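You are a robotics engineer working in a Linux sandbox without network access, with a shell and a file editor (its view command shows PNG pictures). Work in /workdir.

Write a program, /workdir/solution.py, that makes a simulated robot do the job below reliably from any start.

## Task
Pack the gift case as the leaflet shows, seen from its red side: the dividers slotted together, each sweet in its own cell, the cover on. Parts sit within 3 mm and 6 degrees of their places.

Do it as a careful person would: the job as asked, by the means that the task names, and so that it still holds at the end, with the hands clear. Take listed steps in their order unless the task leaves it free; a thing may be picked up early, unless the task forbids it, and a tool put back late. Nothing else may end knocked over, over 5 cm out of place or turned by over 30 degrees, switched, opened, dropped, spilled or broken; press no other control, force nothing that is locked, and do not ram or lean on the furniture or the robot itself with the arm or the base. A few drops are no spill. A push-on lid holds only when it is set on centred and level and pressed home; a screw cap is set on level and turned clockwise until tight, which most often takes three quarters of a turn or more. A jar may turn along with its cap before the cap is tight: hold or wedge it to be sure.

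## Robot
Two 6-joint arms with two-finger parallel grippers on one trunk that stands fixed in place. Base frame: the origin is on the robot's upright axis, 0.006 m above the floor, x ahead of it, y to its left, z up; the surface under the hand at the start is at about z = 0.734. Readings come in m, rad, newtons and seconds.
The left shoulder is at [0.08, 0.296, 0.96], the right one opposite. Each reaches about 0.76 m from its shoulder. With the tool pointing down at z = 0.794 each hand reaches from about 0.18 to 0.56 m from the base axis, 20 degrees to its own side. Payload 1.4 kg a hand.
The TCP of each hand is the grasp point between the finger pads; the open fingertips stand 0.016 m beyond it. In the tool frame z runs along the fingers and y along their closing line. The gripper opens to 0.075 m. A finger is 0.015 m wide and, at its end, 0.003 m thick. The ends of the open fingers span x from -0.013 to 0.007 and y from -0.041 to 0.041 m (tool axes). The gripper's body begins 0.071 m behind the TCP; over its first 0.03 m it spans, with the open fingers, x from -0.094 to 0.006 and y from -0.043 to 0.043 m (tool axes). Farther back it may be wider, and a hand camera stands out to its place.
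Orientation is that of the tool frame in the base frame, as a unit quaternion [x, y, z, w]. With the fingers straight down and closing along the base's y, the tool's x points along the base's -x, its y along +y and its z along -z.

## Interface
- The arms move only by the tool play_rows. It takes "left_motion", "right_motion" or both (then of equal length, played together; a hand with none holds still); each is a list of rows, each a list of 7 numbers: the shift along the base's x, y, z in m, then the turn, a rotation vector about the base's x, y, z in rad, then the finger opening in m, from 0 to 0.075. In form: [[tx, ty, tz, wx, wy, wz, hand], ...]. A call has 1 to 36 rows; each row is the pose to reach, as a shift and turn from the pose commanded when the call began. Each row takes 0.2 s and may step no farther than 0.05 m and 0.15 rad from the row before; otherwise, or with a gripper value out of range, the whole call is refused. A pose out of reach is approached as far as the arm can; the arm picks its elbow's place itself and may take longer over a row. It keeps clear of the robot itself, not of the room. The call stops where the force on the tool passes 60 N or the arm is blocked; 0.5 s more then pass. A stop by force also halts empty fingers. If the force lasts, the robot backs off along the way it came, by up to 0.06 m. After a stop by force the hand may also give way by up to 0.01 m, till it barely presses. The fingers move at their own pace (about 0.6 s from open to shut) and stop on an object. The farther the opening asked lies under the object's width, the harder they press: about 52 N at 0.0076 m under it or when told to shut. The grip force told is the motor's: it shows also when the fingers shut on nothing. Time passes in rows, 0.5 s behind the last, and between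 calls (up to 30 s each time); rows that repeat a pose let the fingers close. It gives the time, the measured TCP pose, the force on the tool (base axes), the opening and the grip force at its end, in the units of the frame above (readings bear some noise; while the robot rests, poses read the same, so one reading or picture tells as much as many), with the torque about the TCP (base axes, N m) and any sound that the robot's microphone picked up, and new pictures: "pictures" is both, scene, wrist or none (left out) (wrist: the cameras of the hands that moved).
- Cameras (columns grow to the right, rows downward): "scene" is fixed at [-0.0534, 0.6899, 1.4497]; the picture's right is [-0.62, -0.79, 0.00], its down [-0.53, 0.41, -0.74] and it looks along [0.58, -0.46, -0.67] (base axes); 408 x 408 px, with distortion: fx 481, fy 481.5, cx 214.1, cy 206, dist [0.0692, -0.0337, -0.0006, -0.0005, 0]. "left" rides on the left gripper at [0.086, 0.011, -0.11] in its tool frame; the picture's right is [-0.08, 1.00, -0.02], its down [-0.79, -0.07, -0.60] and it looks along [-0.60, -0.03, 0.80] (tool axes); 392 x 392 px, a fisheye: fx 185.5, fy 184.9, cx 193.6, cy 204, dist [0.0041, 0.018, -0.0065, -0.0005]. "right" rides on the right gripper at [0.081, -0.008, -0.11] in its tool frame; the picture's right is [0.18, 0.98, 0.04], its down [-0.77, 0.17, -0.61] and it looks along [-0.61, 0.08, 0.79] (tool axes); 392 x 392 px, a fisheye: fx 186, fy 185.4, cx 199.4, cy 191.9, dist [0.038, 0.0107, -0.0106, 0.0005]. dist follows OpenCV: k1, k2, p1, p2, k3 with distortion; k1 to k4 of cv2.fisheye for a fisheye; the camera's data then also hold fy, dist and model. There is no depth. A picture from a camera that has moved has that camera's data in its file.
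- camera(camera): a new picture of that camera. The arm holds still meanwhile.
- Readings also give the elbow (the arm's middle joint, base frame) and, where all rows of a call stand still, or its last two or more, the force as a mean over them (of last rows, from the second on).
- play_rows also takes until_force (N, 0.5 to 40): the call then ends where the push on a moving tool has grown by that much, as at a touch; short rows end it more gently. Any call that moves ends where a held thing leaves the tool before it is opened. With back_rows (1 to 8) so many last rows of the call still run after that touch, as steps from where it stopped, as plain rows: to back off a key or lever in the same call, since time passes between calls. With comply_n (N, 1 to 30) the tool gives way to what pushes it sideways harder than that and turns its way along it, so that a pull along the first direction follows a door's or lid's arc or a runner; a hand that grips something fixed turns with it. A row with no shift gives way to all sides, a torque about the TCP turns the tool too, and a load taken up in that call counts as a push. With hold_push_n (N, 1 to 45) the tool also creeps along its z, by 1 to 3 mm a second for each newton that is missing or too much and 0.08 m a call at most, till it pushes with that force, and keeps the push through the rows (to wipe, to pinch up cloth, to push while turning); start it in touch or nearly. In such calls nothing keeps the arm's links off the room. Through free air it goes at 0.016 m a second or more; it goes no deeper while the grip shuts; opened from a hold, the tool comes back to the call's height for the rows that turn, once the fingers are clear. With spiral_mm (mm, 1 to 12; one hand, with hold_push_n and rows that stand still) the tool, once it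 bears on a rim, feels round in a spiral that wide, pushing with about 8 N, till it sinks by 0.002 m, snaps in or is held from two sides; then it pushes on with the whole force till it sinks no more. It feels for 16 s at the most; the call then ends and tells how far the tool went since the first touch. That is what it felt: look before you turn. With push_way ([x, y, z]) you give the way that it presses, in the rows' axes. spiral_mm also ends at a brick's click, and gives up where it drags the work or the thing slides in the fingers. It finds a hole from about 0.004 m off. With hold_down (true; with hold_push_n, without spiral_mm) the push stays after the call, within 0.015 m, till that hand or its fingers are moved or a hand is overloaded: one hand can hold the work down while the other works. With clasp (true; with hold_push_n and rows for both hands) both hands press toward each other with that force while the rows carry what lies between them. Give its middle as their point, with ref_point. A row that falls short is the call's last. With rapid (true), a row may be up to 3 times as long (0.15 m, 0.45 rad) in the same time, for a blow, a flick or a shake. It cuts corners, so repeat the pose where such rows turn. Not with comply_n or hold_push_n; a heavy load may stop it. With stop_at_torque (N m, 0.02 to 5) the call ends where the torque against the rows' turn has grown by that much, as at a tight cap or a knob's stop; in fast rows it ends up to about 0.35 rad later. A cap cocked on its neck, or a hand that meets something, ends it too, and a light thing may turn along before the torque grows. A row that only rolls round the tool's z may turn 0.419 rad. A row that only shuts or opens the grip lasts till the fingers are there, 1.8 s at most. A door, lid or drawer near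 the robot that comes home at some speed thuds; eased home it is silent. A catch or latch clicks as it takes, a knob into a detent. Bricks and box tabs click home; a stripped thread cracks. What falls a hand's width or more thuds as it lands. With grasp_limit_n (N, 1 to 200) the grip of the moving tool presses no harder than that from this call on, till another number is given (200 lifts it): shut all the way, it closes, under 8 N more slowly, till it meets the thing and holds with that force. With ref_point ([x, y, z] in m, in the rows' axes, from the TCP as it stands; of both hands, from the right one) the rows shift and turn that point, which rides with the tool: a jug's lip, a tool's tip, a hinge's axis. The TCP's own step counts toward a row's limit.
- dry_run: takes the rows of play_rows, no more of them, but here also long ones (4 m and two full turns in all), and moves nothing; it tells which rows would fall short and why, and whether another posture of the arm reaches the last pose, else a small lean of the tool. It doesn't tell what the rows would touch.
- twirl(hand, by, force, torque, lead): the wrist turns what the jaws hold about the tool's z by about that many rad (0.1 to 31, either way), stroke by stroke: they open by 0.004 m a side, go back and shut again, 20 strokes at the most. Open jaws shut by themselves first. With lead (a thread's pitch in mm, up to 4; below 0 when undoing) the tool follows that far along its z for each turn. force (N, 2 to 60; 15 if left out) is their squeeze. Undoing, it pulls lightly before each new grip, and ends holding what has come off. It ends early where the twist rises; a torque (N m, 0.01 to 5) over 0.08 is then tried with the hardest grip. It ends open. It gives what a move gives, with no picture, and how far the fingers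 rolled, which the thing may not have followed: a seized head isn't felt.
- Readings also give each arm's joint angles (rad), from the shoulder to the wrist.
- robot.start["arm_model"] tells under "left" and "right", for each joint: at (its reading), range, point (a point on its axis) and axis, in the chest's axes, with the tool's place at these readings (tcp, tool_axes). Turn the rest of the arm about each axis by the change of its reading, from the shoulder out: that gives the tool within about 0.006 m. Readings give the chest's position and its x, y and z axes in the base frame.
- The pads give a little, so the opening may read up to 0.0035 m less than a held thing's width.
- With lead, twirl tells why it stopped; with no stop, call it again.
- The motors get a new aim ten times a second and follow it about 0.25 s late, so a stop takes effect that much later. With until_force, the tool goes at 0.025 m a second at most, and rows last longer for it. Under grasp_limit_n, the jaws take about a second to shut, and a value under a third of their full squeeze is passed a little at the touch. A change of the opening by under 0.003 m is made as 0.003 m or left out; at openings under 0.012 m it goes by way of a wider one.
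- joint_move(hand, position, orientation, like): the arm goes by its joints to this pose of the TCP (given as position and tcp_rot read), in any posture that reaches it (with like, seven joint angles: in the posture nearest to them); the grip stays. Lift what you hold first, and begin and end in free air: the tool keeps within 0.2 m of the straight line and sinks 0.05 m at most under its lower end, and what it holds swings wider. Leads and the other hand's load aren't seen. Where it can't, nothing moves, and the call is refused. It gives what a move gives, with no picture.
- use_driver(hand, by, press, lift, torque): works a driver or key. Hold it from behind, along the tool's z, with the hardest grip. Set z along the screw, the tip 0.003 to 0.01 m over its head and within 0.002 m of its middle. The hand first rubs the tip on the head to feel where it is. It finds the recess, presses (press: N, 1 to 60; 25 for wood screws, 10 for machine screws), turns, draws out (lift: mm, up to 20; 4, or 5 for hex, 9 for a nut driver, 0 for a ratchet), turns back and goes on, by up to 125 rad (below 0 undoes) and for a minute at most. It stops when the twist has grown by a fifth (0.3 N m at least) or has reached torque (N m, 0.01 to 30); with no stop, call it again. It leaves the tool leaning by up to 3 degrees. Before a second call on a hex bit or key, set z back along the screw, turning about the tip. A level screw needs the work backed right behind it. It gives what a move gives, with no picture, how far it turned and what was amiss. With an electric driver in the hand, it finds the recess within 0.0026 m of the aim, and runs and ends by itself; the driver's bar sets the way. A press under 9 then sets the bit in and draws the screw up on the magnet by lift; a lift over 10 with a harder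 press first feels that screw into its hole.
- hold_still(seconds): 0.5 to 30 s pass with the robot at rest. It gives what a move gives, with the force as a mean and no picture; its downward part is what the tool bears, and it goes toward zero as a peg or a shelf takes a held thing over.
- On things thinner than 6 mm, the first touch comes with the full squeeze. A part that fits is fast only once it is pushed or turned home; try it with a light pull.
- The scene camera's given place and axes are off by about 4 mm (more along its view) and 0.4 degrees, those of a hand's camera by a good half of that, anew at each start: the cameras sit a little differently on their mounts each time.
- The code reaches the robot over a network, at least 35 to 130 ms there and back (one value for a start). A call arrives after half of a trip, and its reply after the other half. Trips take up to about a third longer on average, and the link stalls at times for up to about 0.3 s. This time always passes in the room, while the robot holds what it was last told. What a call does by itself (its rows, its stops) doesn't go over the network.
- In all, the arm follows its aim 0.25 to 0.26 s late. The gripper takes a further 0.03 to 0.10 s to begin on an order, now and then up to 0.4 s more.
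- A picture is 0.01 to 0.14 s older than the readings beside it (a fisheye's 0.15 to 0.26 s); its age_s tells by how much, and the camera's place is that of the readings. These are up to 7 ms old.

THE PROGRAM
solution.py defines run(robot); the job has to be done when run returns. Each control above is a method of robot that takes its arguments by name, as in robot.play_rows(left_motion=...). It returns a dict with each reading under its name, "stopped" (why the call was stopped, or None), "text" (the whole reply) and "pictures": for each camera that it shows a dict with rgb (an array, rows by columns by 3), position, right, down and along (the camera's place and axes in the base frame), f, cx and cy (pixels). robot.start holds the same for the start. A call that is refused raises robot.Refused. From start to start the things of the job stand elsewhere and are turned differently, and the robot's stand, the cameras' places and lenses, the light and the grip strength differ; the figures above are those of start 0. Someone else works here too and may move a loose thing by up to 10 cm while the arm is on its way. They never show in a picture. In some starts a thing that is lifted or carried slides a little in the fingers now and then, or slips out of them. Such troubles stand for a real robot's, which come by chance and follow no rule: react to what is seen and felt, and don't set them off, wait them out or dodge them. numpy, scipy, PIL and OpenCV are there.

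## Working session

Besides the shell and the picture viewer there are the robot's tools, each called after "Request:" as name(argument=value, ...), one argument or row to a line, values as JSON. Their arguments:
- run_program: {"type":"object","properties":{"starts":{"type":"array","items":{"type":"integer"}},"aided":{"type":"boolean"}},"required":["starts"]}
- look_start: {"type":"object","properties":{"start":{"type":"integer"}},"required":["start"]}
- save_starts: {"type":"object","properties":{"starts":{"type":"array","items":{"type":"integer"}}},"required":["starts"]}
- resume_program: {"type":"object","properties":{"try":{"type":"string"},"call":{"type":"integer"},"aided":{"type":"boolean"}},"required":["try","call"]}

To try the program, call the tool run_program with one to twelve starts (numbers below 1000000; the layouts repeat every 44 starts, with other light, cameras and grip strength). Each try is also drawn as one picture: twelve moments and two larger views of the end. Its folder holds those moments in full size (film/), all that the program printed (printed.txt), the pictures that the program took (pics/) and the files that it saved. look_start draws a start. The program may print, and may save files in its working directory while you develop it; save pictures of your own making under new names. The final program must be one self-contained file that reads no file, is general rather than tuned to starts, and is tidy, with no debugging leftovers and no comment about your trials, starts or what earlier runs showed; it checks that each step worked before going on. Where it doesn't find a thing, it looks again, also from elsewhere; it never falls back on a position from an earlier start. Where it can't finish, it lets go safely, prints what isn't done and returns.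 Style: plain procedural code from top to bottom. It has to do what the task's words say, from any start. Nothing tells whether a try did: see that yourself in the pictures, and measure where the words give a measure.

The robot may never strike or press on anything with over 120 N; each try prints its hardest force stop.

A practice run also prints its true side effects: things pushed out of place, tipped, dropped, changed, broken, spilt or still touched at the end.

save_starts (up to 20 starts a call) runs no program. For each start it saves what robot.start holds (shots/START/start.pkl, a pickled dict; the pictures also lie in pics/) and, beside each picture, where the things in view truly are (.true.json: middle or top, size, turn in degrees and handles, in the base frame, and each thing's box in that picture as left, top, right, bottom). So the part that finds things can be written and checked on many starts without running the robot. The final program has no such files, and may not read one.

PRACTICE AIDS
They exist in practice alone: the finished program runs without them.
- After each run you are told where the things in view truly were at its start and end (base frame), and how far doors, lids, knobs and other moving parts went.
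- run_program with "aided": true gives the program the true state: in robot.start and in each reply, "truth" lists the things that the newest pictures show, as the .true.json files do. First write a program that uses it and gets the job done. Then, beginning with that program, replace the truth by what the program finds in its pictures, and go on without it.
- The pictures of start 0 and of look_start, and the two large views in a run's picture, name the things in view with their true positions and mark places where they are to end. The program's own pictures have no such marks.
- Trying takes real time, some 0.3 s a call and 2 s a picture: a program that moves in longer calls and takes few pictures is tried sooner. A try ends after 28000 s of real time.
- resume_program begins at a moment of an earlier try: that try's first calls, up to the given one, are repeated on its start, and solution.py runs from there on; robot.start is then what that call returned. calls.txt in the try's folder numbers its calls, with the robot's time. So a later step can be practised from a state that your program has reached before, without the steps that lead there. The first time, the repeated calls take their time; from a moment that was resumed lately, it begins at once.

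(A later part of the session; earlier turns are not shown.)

```bash
cd /workdir && cat src/50_motion.py src/85_cover.py src/90_run.py
```

```text
# ---------------------------------------------------------------- moving and looking

# How far a joint's aim may lead it without moving it (rad), and the torque that it gives for more lead (N m / rad).
FRICTION = np.array([0.003, 0.008, 0.008, 0.008, 0.004, 0.004])
JOINT_STIFFNESS = np.array([80, 80, 80, 10, 10, 10])
FINGER_STEP = 3 * MM


class Trouble(Exception):
    """A step could not be done."""


def rows_of(arm, poses):
    aim = arm["aim"]
    turns = turn_vector(poses[:, :3, :3] @ aim[:3, :3].T)
    return np.c_[poses[:, :3, 3] - aim[:3, 3], turns, np.full(len(poses), arm["opening"])].tolist()


def mean_squeeze(job, hand):
    """The grip's force, as a mean of readings."""
    readings = []
    for _ in range(5):
        note_readings(job, job["robot"].hold_still(seconds=0.5))
        readings.append(job[hand]["squeeze"])
    DEBUG(job, "squeeze", job[hand]["width"] / mm(job), readings)
    return np.mean(readings)


def play(job, hand, path, opening=None, **options):
    """Moves a hand through these joint readings, one row each. Tells whether it got to the end."""
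    arm, links = job[hand], job[hand]["links"]
    low = np.maximum(links["low"], [-9, -9, links["crank"] + 0.1, -9, -9, -9])
    run_up = np.linspace(aimed_joints(job, hand), path[0], int(abs(path[0] - aimed_joints(job, hand)).max() / 0.02) + 2)[1:-1]
    poses = tool_at(links, np.clip(np.r_[run_up, path, path[-1:]], low + 0.003, links["high"] - 0.003))
    arm["opening"] = arm["opening"] if opening is None else min(opening, 0.075)
    for part in np.array_split(poses, (len(poses) + 35) // 36):
        reply = job["robot"].play_rows(**{hand + "_motion": rows_of(arm, part)}, **options)
        note_readings(job, reply)
        DEBUG(job, hand, reply, part[-1])
        arm["aim"] = part[-1]
        arm["holding"] = arm["holding"] and (arm["squeeze"] > 0.35 or mean_squeeze(job, hand) > 0.17) and arm["width"] > 1 * MM
        if reply["stopped"] or "out of reach" in reply["text"]:
            for halted in HANDS if reply["stopped"] else [hand]:
                job[halted].update(aim=read_pose(reply, halted), synced=False)
            rest = path[abs(path - arm["joints"]).max(1).argmin() + 1:]
            false_alarm = arm["holding"] and "left the tool" in reply["text"]
            return false_alarm and (len(rest) == 0 or play(job, hand, rest, **options))
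    return True


def aimed_joints(job, hand):
    return joints_for(job[hand]["links"], job[hand]["aim"])[0]


def aimed_pose(job, hand):
    return tool_pose(job, hand, aimed_joints(job, hand))


def between(A, B, step):
    """Poses along the straight way from A to B, at most a step apart."""
    way, spun = B[:3, 3] - A[:3, 3], turn_vector(B[:3, :3] @ A[:3, :3].T)
    count = int(max(np.linalg.norm(way), 0.3 * np.linalg.norm(spun)) / step) + 1
    share = np.arange(1, count + 1)[:, None] / count
    return pose(turn(share * spun) @ A[:3, :3], A[:3, 3] + share * way)


def glide(job, hand, targets, step=0.012, **options):
    """Moves the tool along straight lines through the target poses."""
    corners = [aimed_pose(job, hand), *targets]
    poses = np.concatenate([between(A, B, step) for A, B in zip(corners, corners[1:])])
    return play(job, hand, joints_at(job, hand, poses)[0], **options)


def ease(job, hand, target):
    """Goes on slowly to a pose, leading the joints by as much as they trail now."""
    lead = aimed_joints(job, hand) - job[hand]["joints"]
    return play(job, hand, joints_at(job, hand, between(tool_pose(job, hand), target, 0.004))[0] + lead)


def rise(job, hand, height, step=0.006):
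    return glide(job, hand, [shift(z=height) @ tool_pose(job, hand)], step)


def grip(job, hand, opening, rows=4, **options):
    """Opens or shuts the fingers with the arm at rest."""
    play(job, hand, np.tile(aimed_joints(job, hand), (rows, 1)), opening, **options)


def seize(job, hand, force, thinnest, thickest):
    """Shuts the fingers, and tells whether they came to rest on something of the expected thickness."""
    grip(job, hand, 0, 8, grasp_limit_n=force)
    job[hand]["holding"] = thinnest < job[hand]["width"] < thickest
    return job[hand]["holding"]


def pinch(job, hand, width, wide):
    """Grips a frail thing with the last of the fingers' smallest step, where they are slowest, and tighter if need be.

    Only part of that step is asked for: it is made in full, and the motor doesn't press on to get there.
    """
    for opening in width - np.arange(7) * 0.4 * MM:
        grip(job, hand, opening + FINGER_STEP, 1)
        grip(job, hand, job[hand]["width"] - 0.7 * FINGER_STEP, 1)
        if mean_squeeze(job, hand) > 0.42:
            job[hand]["holding"] = True
            return True
        grip(job, hand, wide, 1)
    return False


def slacken(job, hand):
    """Takes the strain out of the joints."""
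    joints = job[hand]["joints"]
    play(job, hand, np.linspace(aimed_joints(job, hand), np.clip(aimed_joints(job, hand), joints - FRICTION, joints + FRICTION), 3))


def let_go(job, hand, opening):
    """Opens the fingers and draws them up."""
    job[hand].update(holding=False, load=[])
    grip(job, hand, opening)
    rise(job, hand, 0.05)


def travel(job, hand, target, **options):
    """Swings the arm by its joints, through free air, without sinking on the way."""
    arm = job[hand]
    if not arm["synced"]:
        here = tool_at(arm["links"], arm["joints"])
        try:
            note_readings(job, job["robot"].joint_move(
                hand=hand, position=here[:3, 3].tolist(), orientation=Rotation.from_matrix(here[:3, :3]).as_quat().tolist(),
                like=np.insert(arm["joints"], 2, 0).tolist()))
            arm["aim"], arm["synced"] = here, True
        except job["robot"].Refused:
            pass
    first, last = aimed_joints(job, hand), joints_at(job, hand, target)[0]
    sketch = tool_at(arm["links"], np.linspace(first, last, 11))
    count = int(15 * np.linalg.norm(to_six(inverse(sketch[:-1]) @ sketch[1:]) / np.repeat([0.042, 0.13], 3), axis=1).max()) + 2
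    share = np.arange(1, count + 1) / count
    share = share ** 2 * (3 - 2 * share)
    path = first + share[:, None] * (last - first)
    poses = tool_at(arm["links"], path)
    poses[:, 2, 3] = np.maximum(poses[:, 2, 3], np.interp(share, [0, 1], sketch[[0, -1], 2, 3]))
    raised, room = joints_for(arm["links"], poses)
    return play(job, hand, np.where(room[:, None] > 0, raised, path), **options)


def steer(job, hand, target, limits, tries=5):
    """Works the soft joints toward a pose until the tool is within so much of it, sideways, upward and in its turn."""
    for attempt in range(tries + 1):
        tool = tool_pose(job, hand)
        off = target[:3, 3] - tool[:3, 3]
        errors = np.hypot(*off[:2]), abs(off[2]), np.linalg.norm(to_six(inverse(tool) @ target)[3:])
        if np.all(np.less(errors, limits)):
            return True
        wanted = joints_at(job, hand, target)[0]
        lead = np.clip(aimed_joints(job, hand) - wanted + 0.8 * (wanted - job[hand]["joints"]), -0.035, 0.035)
        if attempt == tries or not play(job, hand, (wanted + lead)[None]):
            return False


def look(job, hand):
    """A new picture from a hand's camera."""
    arm = job[hand]
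    view = prepare(job["robot"].camera(camera=hand)["pictures"][hand], arm["mount"], arm["width"])
    view.update(hand=hand, joints=arm["joints"])
    DEBUG(job, view)
    return view


def park(job, hand):
    side = 1 if hand == "left" else -1
    spot = shift(0.25, 0.45 * side, 1.0) @ pointing(0.5 * side)
    if np.linalg.norm((tool_pose(job, hand) - spot)[:3, 3]) > 0.03:
        travel(job, hand, spot)


def make_way(job, hand):
    job["working"] = hand
    park(job, "left" if hand == "right" else "right")


def viewpoint(job, hand, point, distance, swing, least_slant):
    """The tool pose within reach from which the camera looks most steeply at a point, clear of the fingers."""
    way = point - job[hand]["links"]["root"]
    slant, turned = (a.ravel() for a in np.meshgrid(np.arange(least_slant, 57, 4) * DEG, swing * np.array([1, 0.5, 0])))
    yaw = np.arctan2(way[1], way[0]) + turned
    eye = point + distance * np.c_[-np.sin(slant) * np.cos(yaw), -np.sin(slant) * np.sin(yaw), np.cos(slant)]
    tools = shift(*eye.T) @ pointing(yaw, slant - 12 * DEG) @ shift(*-job[hand]["mount"][:3, 3])
    room = joints_at(job, hand, tools)[1]
    if room.max() < 0.004 and distance < 0.5:
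        return viewpoint(job, hand, point, distance + 0.04, swing, least_slant)
    return tools[np.argmin(slant - np.abs(turned) - 1000 * np.minimum(room, 0.004))]


def past_load(job, view):
    """The view without the pixels that the thing in the hand takes up."""
    arm, hidden = job[view["hand"]], np.zeros(view["free"].shape, np.uint8)
    for corners in arm["load"]:
        paint(hidden, view, carry(inverse(arm["mount"]), corners))
    return dict(view, free=view["free"] * (1 - cv2.dilate(hidden, np.ones((5, 5), np.uint8))))


def fit_held(job, view, model, held, stiffness):
    """Fits a thing that is in or near the fingers; its poses are in tool axes."""
    mount, size = job[view["hand"]]["mount"], mm(job) / MM
    expected = inverse(mount) @ held
    expected[:3, 3] /= size
    loose = np.linalg.inv(np.linalg.inv(stiffness) + depth_doubt(model, expected))
    fit = fit_pose(view, model, expected, loose)
    DEBUG(job, view, fit, expected, "held")
    seen = expected @ from_six(np.linalg.solve(stiffness, loose @ to_six(inverse(expected) @ fit["pose"])))
    return dict(fit, pose=mount @ pose(seen[:3, :3], seen[:3, 3] * size))


# ---------------------------------------------------------------- the cover

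def cover_hold(job, pitch):
    return shift(z=(COVER_TOP - 5) * mm(job)) @ pointing(0, pitch) @ shift(z=8 * MM - FINGERTIP)


def plan_cover(job, source, hands=HANDS):
    """The best way to carry the cover by its knob: its cost, the hand, the tool's pose on the cover, and its seat."""
    pitch, yaw, quarter = np.meshgrid(np.arange(10, 57, 2) * DEG, np.arange(0, 360, 5) * DEG, np.arange(4) * np.pi / 2, indexing="ij")
    hold, seat = spin("z", yaw) @ cover_hold(job, pitch), shift(z=COVER_SEAT) @ spin("z", quarter)
    plans = []
    for hand in hands:
        cost = ((pitch / DEG - 22) / 15) ** 2
        for tools in (source @ hold, on(job, "case", seat) @ hold):
            joints, room = joints_at(job, hand, tools)
            room = np.minimum(room, joints_at(job, hand, shift(z=0.05) @ tools)[1])
            twist = abs(joints[..., 4] - np.pi / 2) + 0.3 * abs(joints[..., 5])
            cost = cost + twist + 200 * np.maximum(0.03 - room, 0) + 1000 * (room < 0.004)
        best = np.unravel_index(cost.argmin(), cost.shape)
        plans.append((cost[best], hand, hold[best], seat[best]))
    return min(plans, key=lambda plan: plan[0])


def spot_cover(job, hand, model):
    """Looks at the cover from two sides and makes it the item. Tells whether it was found about where it should be."""
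    def view_from(swing, slant):
        view = look_at(job, hand, job["cover"] + [0, 0, floor + 0.03], 0.195, swing, slant)
        if inside:
            locate(job, view, "case", case_model(job), 0.25)
        return view

    inside = in_case(job, job["cover"])
    floor = COVER_SEAT * mm(job) * inside
    view = view_from(0.7, 16)
    score, x, y, _ = search(job, [view], "cover", job["cover"], 0.14, floor=floor)[0]
    DEBUG(job, "cover", score, x, y)
    if score < 0.4 and not inside:
        job["cover"][:2] = search(job, look_round(job), "cover")[0, 1:3]
        return False
    if score >= 0.4:
        moved, job["cover"][:2] = np.linalg.norm(job["cover"][:2] - [x, y]), (x, y)
        if moved > 0.03:
            return False
    _, x, y, yaw = search(job, [view], "band", job["cover"], 0.012, floor=floor)[0]
    place = [*job["cover"][:2], floor, place_of(job, "case")[3]] if inside else [x, y, floor, yaw]
    suppose(job, "item", place, [5 * MM, 5 * MM, 4 * MM * inside, 2 * DEG])
    return locate(job, view, "item", model) and locate(job, view_from(-0.7, 44 if inside else 16), "item", model)


def take_cover(job, hand, model, hold):
    """Grips the cover by its knob and lifts it; gives its pose in tool axes, or None."""
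    def grasp(height):
        return shift(z=height) @ thing_pose(job, "item") @ hold

    travel(job, hand, grasp(0.06), opening=0.045)
    for height in (0.025, 0.002):
        glide(job, hand, [grasp(height)], 0.005)
        if not locate(job, look(job, hand), "item", model, 0.3):
            rise(job, hand, 0.05)
            return None
    steer(job, hand, grasp(0), (1.2 * MM, 1.2 * MM, 0.8 * DEG))
    if not seize(job, hand, 30, 20 * mm(job), 30 * mm(job)):
        let_go(job, hand, 0.045)
        return None
    held = inverse(tool_pose(job, hand)) @ thing_pose(job, "item")
    glide(job, hand, [grasp(0.035)], 0.004)
    ease(job, hand, grasp(0.068 - place_of(job, "item")[2]))
    return held


def watch_cover(job, hand, model, held):
    """Looks at the cover in the hand and at the case through it; gives its pose in tool axes, or None if it is gone."""
    if not job[hand]["holding"]:
        return None
    view = look(job, hand)
    fit = fit_held(job, view, model, held, leeway(1.2 * MM, 1 * DEG, [0, 0, COVER_TOP * MM]))
    locate(job, view, "case", case_model(job), 0.25)
    return fit["pose"] if fit["share"] > 0.4 else held


def seat_cover(job, hand, held, seat):
    """Lowers the cover onto the rim, rocks it until it slips over, and presses it home."""
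    fit = {"hand": hand, "half": CASE_OUTER * mm(job), "lean": np.eye(4), "seat": on(job, "case", seat), "held": held, "trim": 0.0, "play": 1.8}
    rim = (CASE_TOP - COVER_SEAT) * mm(job) / MM
    steer(job, hand, tool_for(fit, np.array([0, 0, 0, rim + 5, rim + 5]) * MM), (0.8 * MM, 3 * MM, 0.5 * DEG))
    ease(job, hand, tool_for(fit, np.array([0, 0, 0, 2, 2]) * MM))
    DEBUG(job, "now", offsets_of(job, fit) / MM)
    for sway in ((0, 0, 0), (3, 0, 0), (0, 3, 3), (0, 3, -3), (4, 4, 4), (4, -4, -4), (0, 5, -5)):
        if work_in(job, fit, [0, 0, 0, 0, 0], [0, 0, 0, -1, -1], [*sway, 0, 0])[3:].mean() < 1.5:
            return work_in(job, fit, [0, 0, 0, 0, 0], [0, 0, 0, -5, -5])[3:].mean() < 1.5
    return False


def lay_cover(job, hand, model, held, seat):
    """Carries the cover to the case and seats it, unless it slips out on the way."""
    def over(height):
        return shift(z=height + sag) @ on(job, "case", seat) @ inverse(held)

    sag = (aimed_pose(job, hand) - tool_pose(job, hand))[2, 3]
    for attempt in range(4):
        if not job[hand]["holding"]:
            return
        if attempt == 0:
            travel(job, hand, over(0.047))
        else:
            glide(job, hand, [over(0.015)])
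        job["cover"][:2] = (tool_pose(job, hand) @ held)[:2, 3]
        held = watch_cover(job, hand, model, held)
        DEBUG(job, "try")
        if held is None or attempt and seat_cover(job, hand, held, seat):
            return


def put_cover(job):
    model = make_model(cover_solids(), 4, ANYTHING)
    for attempt in range(8):
        hand = plan_cover(job, shift(*job["cover"]))[1]
        if not spot_cover(job, hand, model):
            continue
        off = place_of(job, "item") - place_of(job, "case") - [0, 0, COVER_SEAT * mm(job), 0]
        DEBUG(job, "result", off * [1000, 1000, 1000, 57.3], REL(["cover"]))
        if abs(off[:3]).max() < 2.5 * MM and abs(wrap(off[3], np.pi / 2)) < 2 * DEG:
            return
        cost, _, hold, seat = plan_cover(job, thing_pose(job, "item"), [hand])
        DEBUG(job, "plan", hand, cost, SIX(hold))
        held = take_cover(job, hand, model, hold) if cost < 1000 else None
        if held is not None:
            lay_cover(job, hand, model, held, seat)
            slacken(job, hand)
            let_go(job, hand, 0.045)
    raise Trouble("the cover could not be found, reached or seated")


# ---------------------------------------------------------------- the job

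def pack_row(job, row):
    """Fills a row, beginning at the end away from the loose sweets."""
    tray = np.mean([sweet["point"] for sweet in job["sweets"]], 0)
    for column in sorted(range(3), key=lambda column: -np.linalg.norm(cell_point(job, (row, column)) - tray)):
        pack_sweet(job, (row, column), 1.2 * MM)


def check_packing(job):
    """Looks once more at all that later steps may have disturbed, and sets it right."""
    for number, (material, _) in enumerate(DIVIDER_SEATS):
        if material == GOLD:
            pack_divider(job, number)
    for cell in np.ndindex(3, 3):
        pack_sweet(job, cell, 1.7 * MM)


def set_down(job, hand):
    """Lowers whatever a hand still holds until it touches, and lets go."""
    if job[hand]["holding"]:
        drop = tool_pose(job, hand)[2, 3] - job["state"][SLOT["table"]] - 0.025
        glide(job, hand, [shift(z=-drop) @ tool_pose(job, hand)], 0.004, until_force=5)
        let_go(job, hand, job[hand]["width"] + 0.012)


def run(robot):
    job = begin(robot)
    steps = [("finding the parts", survey, ())]
    steps += [(f"{'green' if seat[0] == GREEN else 'gold'} divider", pack_divider, (number,)) for number, seat in enumerate(DIVIDER_SEATS)]
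    steps += [(f"{name} row of sweets", pack_row, (row,)) for row, name in ((2, "back"), (1, "middle"), (0, "front"))]
    steps += [("last check of the packing", check_packing, ()), ("cover", put_cover, ())]
    for done, (_, step, arguments) in enumerate(steps):
        DEBUG(job, "STEP", _)
        try:
            step(job, *arguments)
        except (Trouble, robot.Refused) as trouble:
            print(f"Stopped: {trouble}. Not done: {', '.join(name for name, _, _ in steps[done:])}.")
            break
    for hand in HANDS:
        set_down(job, hand)
        park(job, hand)
    DEBUG(job, "END", REL([""]))
```

```bash
cd /workdir && cat src/80_sweets.py; cat seg.sh brief.sh
```

```text
# ---------------------------------------------------------------- sweets

# The opening (mm) at which the fingers just hold each kind; the softer it is, the more it gives.
SWEET_GRIPS = {BEEHIVE: 34.1, RUM: 34.1, JAM: 34.9, MARZIPAN: 34.3, PUNCH: 33.8}
SAME_CELL = 0.014


def cell_point(job, cell):
    row, column = cell
    return on(job, "case", shift((row - 1) * CELL, (1 - column) * CELL, CASE_FLOOR))[:3, 3]


def sweet_model(job, sweet, T):
    """The model of a sweet at a pose in the base frame, with the things near it that may hide part of it."""
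    near = case_and_dividers(job)
    for other in job["sweets"]:
        if other is not sweet and not other["lost"]:
            near += placed(sweet_solids(other["kind"]), within(job, "case", shift(*other["point"])))
    near = [(corners, CLUTTER) for corners, _ in placed(near, inverse(within(job, "case", T)))
            if (corners.min(0) < 50).all() and (corners.max(0) > [-50, -50, 13]).all()]
    return make_model(sweet_solids(sweet["kind"]) + near, 3, CLUTTER)


def sweet_hold(job, pitch):
    """The tool's pose from the foot of a sweet: low enough to hold it, high enough not to drag a divider up."""
    return shift(z=12.5 * mm(job) + 2 * MM) @ pointing(0, pitch) @ shift(z=2 * MM - FINGERTIP)


def clearance(job, sweet, tools, opening):
    """How far the fingers keep from the cells' walls and from the other sweets."""
    outline = [[x, side * (opening / 2 / MM + thick), 16 - up] for up, thick in ((0, 3), (8, 4), (16, 5), (24, 6.5), (32, 8), (48, 15))
               for x in (6, -up / 2, -6 - 0.9 * up) for side in (1, -1)]
    points = np.array(outline) * MM @ np.swapaxes(tools[..., :3, :3], -1, -2) + tools[..., None, :3, 3]
    X = carry(inverse(thing_pose(job, "case")), points) / mm(job)
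    square = abs(X[..., :2]).max(-1)
    aside = np.where(square < 1.5 * CELL, (CELL - DIVIDER_THICKNESS) / 2 - abs(wrap(X[..., :2], CELL)).max(-1), square - CASE_OUTER)
    gaps = [np.maximum(aside, X[..., 2] - CASE_TOP - 1)]
    for other in job["sweets"]:
        if other is not sweet:
            X = (points - other["point"]) / mm(job)
            gaps.append(np.maximum(np.hypot(X[..., 0], X[..., 1]) - SWEET_RADIUS, X[..., 2] - SWEET_HEIGHT))
    return np.min(gaps, (0, -1)) * mm(job)


def sweet_opening(job, point):
    return 35 * mm(job) + (2 if in_case(job, point) else 4) * FINGER_STEP


def plan_sweet(job, sweet, source, goal, hands=HANDS):
    """The best way to carry a sweet upright between two points: its cost, the hand, its pitch and its yaw at both ends."""
    pitch, yaw = np.meshgrid(np.arange(0, 49, 4) * DEG, np.arange(-120, 121, 7.5) * DEG + place_of(job, "case")[3], indexing="ij")
    plans = []
    for hand in hands:
        costs = []
        for point in (source, goal):
            tools = shift(*point) @ spin("z", yaw) @ sweet_hold(job, pitch)
            joints, room = joints_at(job, hand, tools)
            room = np.minimum(room, joints_at(job, hand, shift(z=0.05) @ tools)[1])
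            tight = np.maximum(4 - clearance(job, sweet, tools, sweet_opening(job, point)) / MM, 0)
            twist = abs(joints[..., 4] - np.pi / 2) + 0.3 * abs(joints[..., 5])
            costs.append(0.15 * tight ** 2 + twist + 150 * np.maximum(0.03 - room, 0) + 2000 * (room < 0.006))
        if np.linalg.norm(goal - source) <= SAME_CELL:
            costs = [np.mean(costs, 0)] * 2
        total = costs[0].min(1) + costs[1].min(1) + ((pitch[:, 0] / DEG - 12) / 15) ** 2 + 2 * (hand != job["working"])
        best = total.argmin()
        plans.append((total[best], hand, pitch[best, 0], *(yaw[best, cost[best].argmin()] for cost in costs)))
    return min(plans)


def next_move(job, sweet, cell, hands=HANDS):
    """Where to carry a sweet next, and how: to its cell, or to an empty one from where the other hand can take it on."""
    source, goal = sweet["point"], cell_point(job, cell)
    plan = plan_sweet(job, sweet, source, goal, hands)
    moves = [(plan[0], goal, plan)]
    if plan[0] > 25:
        for between_cell in np.ndindex(3, 3):
            stop = cell_point(job, between_cell)
            if min(np.linalg.norm(other["point"] - stop) for other in job["sweets"]) > 0.03:
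                plan = plan_sweet(job, sweet, source, stop, hands)
                cost = plan[0] + plan_sweet(job, sweet, stop, goal)[0] + 10 * (job["order"][between_cell] == sweet["kind"])
                moves.append((cost, stop, plan))
    return min(moves, key=lambda move: move[0])


def stands_there(job, view, sweet):
    """Makes a sweet the item, and tells whether its model fits near its recorded place."""
    floor, doubt = (CASE_FLOOR, 0) if in_case(job, sweet["point"]) else (TRAY_FLOOR, 1 * MM)
    suppose(job, "item", [*sweet["point"][:2], floor * mm(job), 0], [4 * MM, 4 * MM, doubt, 0])
    sweet["lost"] = not locate(job, view, "item", sweet_model(job, sweet, thing_pose(job, "item")), 0.55)
    if not sweet["lost"]:
        sweet["point"], sweet["not at"] = thing_pose(job, "item")[:3, 3], []
    return not sweet["lost"]


def seek_elsewhere(job, sweet):
    sweet["lost"], sweet["not at"] = True, sweet["not at"][-1:] + [sweet["point"].copy()]
    note_sweets(job, look_round(job))


def spot_sweet(job, hand, sweet):
    """Looks down on a sweet. Tells whether it stands about where it should; if not, it is searched for."""
    expected = sweet["point"].copy()
    for distance, swing in ((0.18, 0), (0.2, 0.7), (0.28, -0.7)):
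        view = look_at(job, best_eye(job, hand, expected), expected + [0, 0, 0.015], distance, swing)
        if in_case(job, expected):
            locate(job, view, "case", case_model(job))
            if stands_there(job, view, sweet):
                return True
        sweet["lost"] = True
        note_sweets(job, [view], centre=expected, reach=0.16)
        if np.linalg.norm(sweet["point"] - expected) > 0.025:
            return False
        if stands_there(job, view, sweet):
            return True
    seek_elsewhere(job, sweet)
    return False


def measure_sweet(job, hand, sweet):
    """Looks at a sweet in its cell from other sides too, till two views agree or one is outvoted."""
    places = [within(job, "case", shift(*sweet["point"]))[:3, 3]]
    for swing in (0.8, -0.8):
        view = look_at(job, best_eye(job, hand, sweet["point"]), sweet["point"] + [0, 0, 0.015], 0.17, swing, 24)
        locate(job, view, "case", case_model(job))
        if stands_there(job, view, sweet):
            places.append(within(job, "case", shift(*sweet["point"]))[:3, 3])
            if np.ptp(places, axis=0).max() < 1.2:
                break
    DEBUG(job, "places", np.array(places)[:, :2].ravel())
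    sweet.update(point=on(job, "case", shift(*np.median(places, 0)))[:3, 3], lost=False)


def take_sweet(job, hand, sweet, yaw, pitch):
    """Grips the item softly; gives its pose in tool axes, or None."""
    def grasp(height):
        return shift(z=height) @ thing_pose(job, "item") @ spin("z", yaw) @ sweet_hold(job, pitch)

    def look_again():
        view = look(job, hand)
        if in_case(job, sweet["point"]):
            locate(job, view, "case", case_model(job))
        return locate(job, view, "item", sweet_model(job, sweet, thing_pose(job, "item")), 0.5)

    opening = sweet_opening(job, sweet["point"])
    make_way(job, hand)
    travel(job, hand, grasp(0.055), opening=opening, grasp_limit_n=200)
    glide(job, hand, [grasp(0.03)])
    if look_again():
        steer(job, hand, grasp(0.017), (1.2 * MM, 2.5 * MM, 1 * DEG), 3)
        ease(job, hand, grasp(0.001))
        look_again()
        if (tool_pose(job, hand) - grasp(0))[2, 3] < 6 * MM:
            steer(job, hand, grasp(0), (1.2 * MM, 0.8 * MM, 1 * DEG), 3)
            DEBUG(job, "grasp", SIX(inverse(grasp(0)) @ tool_pose(job, hand))[:2], (tool_pose(job, hand) - grasp(0))[2, 3] / MM)
            if pinch(job, hand, SWEET_GRIPS[sweet["kind"]] * mm(job), opening):
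                held = inverse(tool_pose(job, hand)) @ thing_pose(job, "item") @ spin("z", yaw)
                return shift(y=-held[1, 3]) @ held
    let_go(job, hand, opening)
    return None


def watch_sweet(job, hand, sweet, held):
    """Looks at the sweet in the hand and at the case under it; gives its pose in tool axes."""
    view, model = look(job, hand), sweet_model(job, sweet, tool_pose(job, hand) @ held)
    fit = fit_held(job, view, model, held, leeway(np.array([1, 0.4, 1.5]) * MM, np.array([0.2, 0.2, 0.01]) * DEG))
    held = fit["pose"] if fit["share"] > 0.5 else held
    job[hand]["load"] = [carry(held, lathe([(SWEET_RADIUS, 0), (SWEET_RADIUS, SWEET_HEIGHT)], 8) * mm(job))]
    locate(job, past_load(job, view), "case", case_model(job), 0.3)
    return held


def put_sweet(job, hand, sweet, held, goal, yaw):
    """Brings the gripped sweet to just over a point on the floor of the case, unless it slips out on the way."""
    def over(height):
        return shift(z=height) @ thing_pose(job, "case") @ spot @ inverse(held)

    def slipped():
        sweet["point"][:2] = (tool_pose(job, hand) @ held)[:2, 3]
        return not job[hand]["holding"]

    spot = inverse(thing_pose(job, "case")) @ shift(*goal) @ spin("z", yaw)
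    if np.linalg.norm(goal - sweet["point"]) > SAME_CELL:
        rise(job, hand, 0.055, 0.004)
        if slipped():
            return
        travel(job, hand, over(0.05))
        if slipped():
            return
        glide(job, hand, [over(0.036)], 0.004)
        held = watch_sweet(job, hand, sweet, held)
        steer(job, hand, over(0.025), (1.5 * MM, 3 * MM, 1 * DEG))
        if slipped():
            return
        ease(job, hand, over(0.006))
    else:
        steer(job, hand, over(0.004), (1 * MM, 1.5 * MM, 1.5 * DEG), 4)
    held = watch_sweet(job, hand, sweet, held)
    for height in (0.0025, 0.004):
        if slipped() or steer(job, hand, over(height), (0.6 * MM, 1.5 * MM, 1.5 * DEG), 4):
            break
    DEBUG(job, "now", SIX(inverse(over(0) @ held) @ tool_pose(job, hand) @ held))


def pack_sweet(job, cell, tolerance):
    """Brings a sweet of the right kind to a cell, and shifts it there until it is seen to stand in the middle."""
    kind = job["order"][cell]
    choice = [sweet for sweet in job["sweets"] if sweet["cell"] == cell]
    choice = choice or [sweet for sweet in job["sweets"] if sweet["kind"] == kind and sweet["cell"] is None]
    sweet = min(choice, key=lambda sweet: next_move(job, sweet, cell)[0] + 500 * sweet["lost"])
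    sweet["cell"], misses, empty_grips = cell, [], 0
    for attempt in range(18):
        hand = next_move(job, sweet, cell)[2][1]
        if not spot_sweet(job, hand, sweet):
            continue
        if np.linalg.norm(sweet["point"] - cell_point(job, cell)) < SAME_CELL:
            measure_sweet(job, hand, sweet)
            misses.append((sweet["point"] - cell_point(job, cell)) * [1, 1, 0])
            off = np.linalg.norm(misses[-1])
            DEBUG(job, "result", cell, kind, (carry(inverse(thing_pose(job, "case")), sweet["point"]) / mm(job)).round(1), off / MM, NEAR(sweet["point"]))
            if off < tolerance + 0.15 * MM * len(misses):
                return
            if len(misses) >= 8 and off < 6 * MM:
                print(f"A sweet stays {off / MM:.0f} mm from the middle of its cell.")
                return
        cost, goal, (_, _, pitch, yaw, goal_yaw) = next_move(job, sweet, cell, [hand])
        DEBUG(job, "plan", hand, cost, np.degrees([pitch, yaw, goal_yaw]), goal - cell_point(job, cell))
        held = take_sweet(job, hand, sweet, yaw, pitch) if cost < 1000 else None
        empty_grips += held is None
        if held is not None:
            put_sweet(job, hand, sweet, held, goal - np.clip(0.3 * sum(misses[1:]), -2 * MM, 2 * MM), goal_yaw)
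            let_go(job, hand, 35 * mm(job) + 5 * MM)
        elif empty_grips % 3 == 0 and not misses:
            seek_elsewhere(job, sweet)
    raise Trouble("a sweet could not be found, reached or set in its cell")


#!/bin/bash
# seg.sh run from to [width]
awk -v a=$2 -v b=$3 '{n=substr($1,2)+0} n>=a && n<=b' runs/$1/dbg.txt | sed -E "s/  +/ /g; s/\[ /[/g; s/\('(green|gold )', \[[-0-9, ]+\], 0\),? ?//g" | cut -c1-${4:-190}
#!/bin/bash
# brief.sh run from to [width]: log without moves (but with stops)
awk -v a=$2 -v b=$3 '{n=substr($1,2)+0} n>=a && n<=b' runs/$1/dbg.txt | grep -vE " mv .* w [-0-9.e]+ [-0-9.]+ *$" | sed -E "s/ lag .* F / F /; s/  +/ /g; s/\[ /[/g; s/ \]/]/g; s/\('(green|gold )', \[[-0-9, ]+1[56]\], 0\),? ?//g; s/([0-9]\.[0-9])[0-9]([] ])/\1\2/2g" | cut -c1-${4:-130}
```

```bash
cd /workdir && ./brief.sh 055_start29 569 700 200; echo; ./brief.sh 055_start35 614 710 200
```

```text
[569] fit case 0.66 500 [1.9 -0.8 -0.0 0.3 -0.2 0.2]
[569] fit item 0.9 94 [-1.41 -0.4 2.6 0.0 0.0 0.]
[569] places [55.32 -56.2 55.4 -56.1]
[569] result (2, 2) 12 [55.4 -56.2 5.8] 0.8013 ('jam b', [56.3, -55.0, 16.6], 0)
[569] STEP cover
[572] cover 1 0.5989 -0.1228
[572] fit item 0.65 410 [1.8 2.1 -2.5 -0.6 -0.5 -1.2]
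[574] fit item 0.63 370 [-6.1 0.9 -1.3 0.1 0.0 -0.1]
[574] result [120.38 -227.2 -18.4 3.5] []
[574] plan right 0.8863 [-3.25 -2.7 47.4 -51.0 140.2 14.6]
[577] fit item 0.29 367 [3.6 1.0 1.6 0.3 -0.5 -0.1]
[580] cover 1 0.5932 -0.1209
[580] fit item 0.54 377 [-1.5 -0.4 0.3 -0.2 0.0 0.4]
[582] fit item 0.69 382 [-2.9 -0.4 -0.7 0.0 0.1 -0.0]
[582] result [117.46 -226.7 -18.4 3.5] []
[582] plan right 0.8839 [-3.25 -2.7 47.4 -51.0 140.2 14.6]
[585] fit item 0.28 366 [3.2 0.8 2.2 0.3 -0.7 -0.0]
[588] cover 1 0.5913 -0.1209
[588] fit item 0.58 377 [0.5 1.6 -0.9 -0. -0.0 0.5]
[590] fit item 0.71 400 [7.3 -0.8 0.5 0.1 -0.1 -0.2]
[590] result [120.06 -227.1 -18.4 3.5] []
[590] plan right 0.8858 [-3.25 -2.7 47.4 -51.0 140.2 14.6]
[593] fit item 0.29 366 [3.6 1.0 1.5 0.5 -0.7 -0.1]
[596] cover 0.9994 0.5913 -0.1209
[596] fit item 0.5 379 [-0.01 1.4 -0.9 -0.0 0.0 0.5]
[598] fit item 0.65 403 [6.7 -1.2 0.8 0.1 -0.1 -0.1]
[598] result [119.77 -227.4 -18.4 3.6] []
[598] plan right 0.8865 [-3.25 -2.7 47.4 -51.0 140.2 14.6]
[601] fit item 0.27 368 [3.3 0.9 1.4 0.3 -0.6 -0.2]
[604] cover 1 0.5893 -0.1228
[604] fit item 0.52 379 [-0.5 0.5 -0.7 -0.1 0.0 0.5]
[606] fit item 0.71 404 [5.5 -0.2 0.1 0.3 -0.0 -0.1]
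[606] result [118.6 -227.84 -18.4 3.5] []
[606] plan right 0.8852 [-3.25 -2.7 47.4 -51.0 140.2 14.6]
[609] fit item 0.28 368 [3.3 2.0 1.7 0.3 -0.7 -0.1]
[612] cover 1 0.597 -0.1209
[612] fit item 0.6 381 [-1.24 0.6 0.6 -0.2 -0.2 0.4]
[614] fit item 0.63 377 [-5.6 1.0 -0.5 0.1 0.2 -0.0]
[614] result [119.18 -227.1 -18.4 3.4] []
[614] plan right 0.8834 [-3.25 -2.7 47.4 -51.0 140.2 14.6]
[617] fit item 0.3 367 [4.35 0.8 2. 0.3 -0.8 -0.1]
[619] fit item 0.29 358 [-3.1 0.5 -1.5 -0.3 0.7 0.2]
[622] cover 1 0.5913 -0.1228
[622] fit item 0.48 372 [0.6 2.4 -1.4 -0.1 0.0 0.5]
[624] fit item 0.71 398 [5.8 -2.4 0.3 0.0 -0.1 -0.4]
[624] result [120.12 -228.4 -18.4 3.4] []
[624] plan right 0.8858 [-3.25 -2.7 47.4 -51.0 140.2 14.6]
[627] fit item 0.32 371 [3.6 2.3 1.4 0.1 -0.5 -0.1]
[629] fit item 0.32 361 [-1.5 0.8 -4.2 0.1 0.3 0.0]
[636] fit held 0.18 340 [-1.6 0.5 -1.7 -0.3 -0.5 0.1]
[636] fit case 0.1 558 [1.42 2.8 -0.5 0.4 -0.1 0.1]
[636] try
[638] fit held 0.23 341 [-1.0 0.9 -1.7 -0.4 0.1 0.1]
[638] fit case 0.07 532 [1.4 2.8 -0.8 0.2 -0.0 0.0]
[638] try
[642] now [1.05 1.1 1.3 7.7 6.5]
[643] off [0 0 0 0 0] [0 0 0 0 0] 0 [0.99 1.9 2.2 6.0 5.0]
[644] off [0 0 0 0 0] [0 0 0 0 0] -0.1275 [0.8 2.67 2.5 6.3 5.4]
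[645] off [0 0 0 0 0] [0 0 0 0 0] -0.2854 [1.1 1.96 2.0 6.1 4.8]
[646] now [0 0 0 0 0] [0 0 0 0 0] -0.4046 [0.86 1.7 1.7 6.1 4.9]
[647] now [0 0 0 0 0] [3 0 0 0 0] -0.4046 [1.37 1.1 1.2 5.6 4.8]
[648] off [0 0 0 0 0] [0 3 3 0 0] -0.4046 [0.77 -2.6 -2.3 5.4 5.5]
[649] off [0 0 0 0 0] [0 3 3 0 0] -0.2576 [0.81 -2.5 -2.4 5.6 5.6]
[650] off [0 0 0 0 0] [0 3 3 0 0] -0.1074 [1.02 -2.3 -1.9 5.4 5.4]
[651] off [0 0 0 0 0] [0 3 3 0 0] 0.02186 [1.15 -2.2 -1.7 6.4 6.1]
[652] off [0 0 0 0 0] [0 3 3 0 0] 0.1407 [1.03 -2.1 -1.9 5.5 5.4]
[653] now [0 0 0 0 0] [0 3 3 0 0] 0.2631 [0.91 -1.6 -1.3 5.6 5.3]
[654] off [0 0 0 0 0] [0 3 -3 0 0] 0.2631 [-2.15 3.6 4.1 -2. -1.2]
[655] off [0 0 0 0 0] [0 3 -3 0 0] 0.02946 [-2.34 3.4 3.7 -2.0 -1.3]
[656] off [0 0 0 0 0] [0 3 -3 0 0] -0.186 [-2.87 3.1 2.9 -2.1 -1.3]
[657] off [0 0 0 0 0] [0 3 -3 0 0] -0.369 [-3.04 2.9 2.9 -2.3 -1.0]
[658] off [0 0 0 0 0] [0 3 -3 0 0] -0.5472 [-3.04 2.9 2.6 -2.4 -1.0]
[659] off [0 0 0 0 0] [0 3 -3 0 0] -0.714 [-3.32 2.6 2.0 -2.9 -1.7]
[660] now [0 0 0 0 0] [0 0 0 0 0] -0.8541 [-5.69 1.7 1.1 -7.3 -4.3]
[667] fit case 0.13 820 [0.5 -2.7 0.1 -0.0 -0.2 0.0]
[667] cover 0.8432 0.4763 0.1033
[667] fit item 0.67 390 [-2.3 0.6 1.8 -0.1 0.4 -0.2]
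[669] fit case 0.18 737 [-0.1 -2.9 -0.0 0.0 -0.0 -0.1]
[669] fit item 0.55 402 [-1.7 0.9 -0.6 0.0 0.5 -0.2]
[669] result [0.43 -3.3 1.8 -0.3] [('clear', [0, -1, 43], 0)]
[669] plan left 0.02822 [-2.6 1.5 48.05 41.0 153.1 -7.9]
[672] fit item 0.45 357 [-0.4 1.0 -1.7 -0.0 0.2 0.1]
[674] fit item 0.44 346 [-0.3 1.2 -0.5 0.2 0.0 0.3]
[682] fit held 0.56 326 [0.6 0.0 0.1 -0.3 -0.7 -0.0]
[682] fit case 0.22 596 [0.0 -2.7 1.3 -0.2 0. -0.1]
[682] try
[684] fit held 0.5 324 [-0.56 0.1 -0.4 -0.1 0.5 0.0]
[684] fit case 0.18 601 [-0.1 -2.6 0.0 -0.3 0.1 -0.1]
[684] try
[690] now [1.62 -0.3 -0.5 9.0 7.8]
[691] now [0 0 0 0 0] [0 0 0 0 0] 0 [-1.68 1.1 0.5 -0.5 0.6]
[692] now [0 0 0 0 0] [0 0 0 0 0] 0 [-2.9 1.05 0.7 -2.4 -0.3]
[696] END [('green', [28.1, 0.1, 15.6], 0), ('green', [-29.2, -1.1, 15.6], 0), ('rum b', [-0.1, 56.2, 19.8], 0), ('rum b', [-58.3, -1.1, 19.8], 0), ('punch', [-0.9, -56.1, 18.7], 0), ('punch', [55.1, 
[696] cpu 45.75

[614] fit case 0.81 544 [1.1 -0.0 -0.9 0.2 -0.6 0.3]
[614] fit item 0.91 112 [-0.2 0. 0.9 0.0 0.0 0.0]
[614] places [57.09 -56.9 57.4 -56.7]
[614] result (2, 2) 12 [57.3 -56.8 5.8] 1.148 ('jam b', [56.8, -56.8, 16.1], 0)
[614] STEP cover
[616] cover 5.329e-16 0.4753 0.3645
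[632] cover 0.9967 0.6158 -0.08185
[632] fit item 0.85 340 [-2.5 -2.0 1.6 -0.2 -0.4 1.1]
[634] fit item 0.84 337 [1.8 -2.6 0.6 -0.1 0.0 -0.0]
[634] result [116.79 -231.0 -17.8 -5.7] []
[634] plan right 2.113 [-4.85 -2.2 45.2 -29.9 135.2 11.5]
[637] fit item 0.24 353 [-4.3 0.3 -2.6 -0.2 0.4 0.2]
[640] cover 0.9937 0.6139 -0.08371
[640] fit item 0.85 330 [1.4 0.9 -0.9 -0.3 0. -1.0]
[642] fit item 0.94 336 [0.2 -1.4 -0.6 -0.1 0.3 -0.0]
[642] result [115.98 -229.3 -17.8 -5.8] []
[642] plan right 2.107 [-4.85 -2.2 45.2 -29.9 135.2 11.5]
[645] fit item 0.25 355 [-2.9 0.3 -2.7 -0.2 0.4 0.1]
[648] cover 0.9928 0.6121 -0.08557
[648] fit item 0.9 338 [0.45 0.5 -0.4 -0.2 0.0 1.0]
[650] fit item 0.88 336 [0.6 -3.6 -1.6 -0.0 0.2 -0.2]
[650] result [115.27 -229.3 -17.8 -5.8] []
[650] plan right 2.106 [-4.85 -2.2 45.2 -29.9 135.2 11.5]
[653] fit item 0.25 346 [-3.5 -0.1 -2.1 0.0 0.3 0.2]
[656] cover 0.9924 0.6084 -0.08742
[656] fit item 0.93 342 [2.0 1.4 -2.0 -0.1 0.2 -0.7]
[658] fit item 0.94 343 [-0.9 -0.4 -1.5 0.2 0.3 -0.1]
[658] result [113.17 -227.3 -17.8 -5.6] []
[658] plan right 2.106 [-4.1 -3.44 45.2 -47.7 131.0 18.3]
[661] fit item 0.31 356 [-3.6 0.7 -2.3 -0.3 0.4 0.3]
[663] fit item 0.66 345 [-6.6 4.1 -1.3 0.2 0.3 0.5]
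[673] fit held 0.64 314 [0.3 2.6 -0.3 0.4 -1.1 0.4]
[673] fit case 0.05 573 [0.5 0.1 -0.5 -0.1 0.0 0.0]
[673] try
[675] fit held 0.58 313 [-0.3 0.0 0.2 0.0 0.2 0.0]
[675] fit case 0.11 565 [-0.7 2.6 2.0 -0.0 -0.0 -0.0]
[675] try
[680] now [0.42 0.9 0.5 10.0 9.9]
[681] now [0 0 0 0 0] [0 0 0 0 0] 0 [-0.47 0.0 -0.4 1.8 2.1]
[682] now [0 0 0 0 0] [3 0 0 0 0] 0 [-1.21 0.9 0.6 1.6 2.3]
[683] off [0 0 0 0 0] [0 3 3 0 0] 0 [-4.41 7.1 4.4 -2.3 -0.3]
[684] off [0 0 0 0 0] [0 3 3 0 0] -0.3478 [-4.86 6.7 4.1 -2.8 -1.0]
[685] off [0 0 0 0 0] [0 3 3 0 0] -0.6764 [-5. 6.86 4.1 -2.9 -0.9]
[686] off [0 0 0 0 0] [0 3 3 0 0] -1.005 [-5.09 6.7 3.7 -2.9 -0.6]
[687] off [0 0 0 0 0] [0 3 3 0 0] -1.32 [-5.2 6.4 3.4 -3.5 -1.0]
[688] off [0 0 0 0 0] [0 3 3 0 0] -1.617 [-5.29 6.1 3.2 -3.2 -1.1]
[689] off [0 0 0 0 0] [0 0 0 0 0] -1.899 [-7.63 4.9 1.8 -8.5 -4.6]
[690] off [0 0 0 0 0] [0 0 0 0 0] -2.102 [-8.25 4.4 1.4 -9.3 -4.3]
[691] off [0 0 0 0 0] [0 0 0 0 0] -2.279 [-8.05 4.7 1.3 -9.1 -4.6]
[692] off [0 0 0 0 0] [0 0 0 0 0] -2.463 [-8.11 4.7 1.3 -9.1 -4.6]
[693] off [0 0 0 0 0] [0 0 0 0 0] -2.5 [-8.22 4.6 1.2 -9.3 -4.8]
[694] off [0 0 0 0 0] [0 0 0 0 0] -2.5 [-8.22 4.6 1.2 -9.3 -4.8]
[696] mv r glide<set_down [489.1 148.4 808.1] F [3.4, 3.1, -1.2] w 0.0242 30.5 stopped in row 4 (right hand): the force on the tool changed by as much as was asked; the commanded pose now lies on the 
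[701] END [('jam b', [57.9, -56.9, 16.1], 0), ('jam b', [-53.6, 56.5, 16.1], 0), ('gift ', [0.0, 0.0, 14.0], 0), ('punch', [57.4, 0.5, 18.3], 0), ('punch', [0.6, -56.3, 18.3], 0), ('green', [29.2, 0.2
[701] cpu 45.86
```

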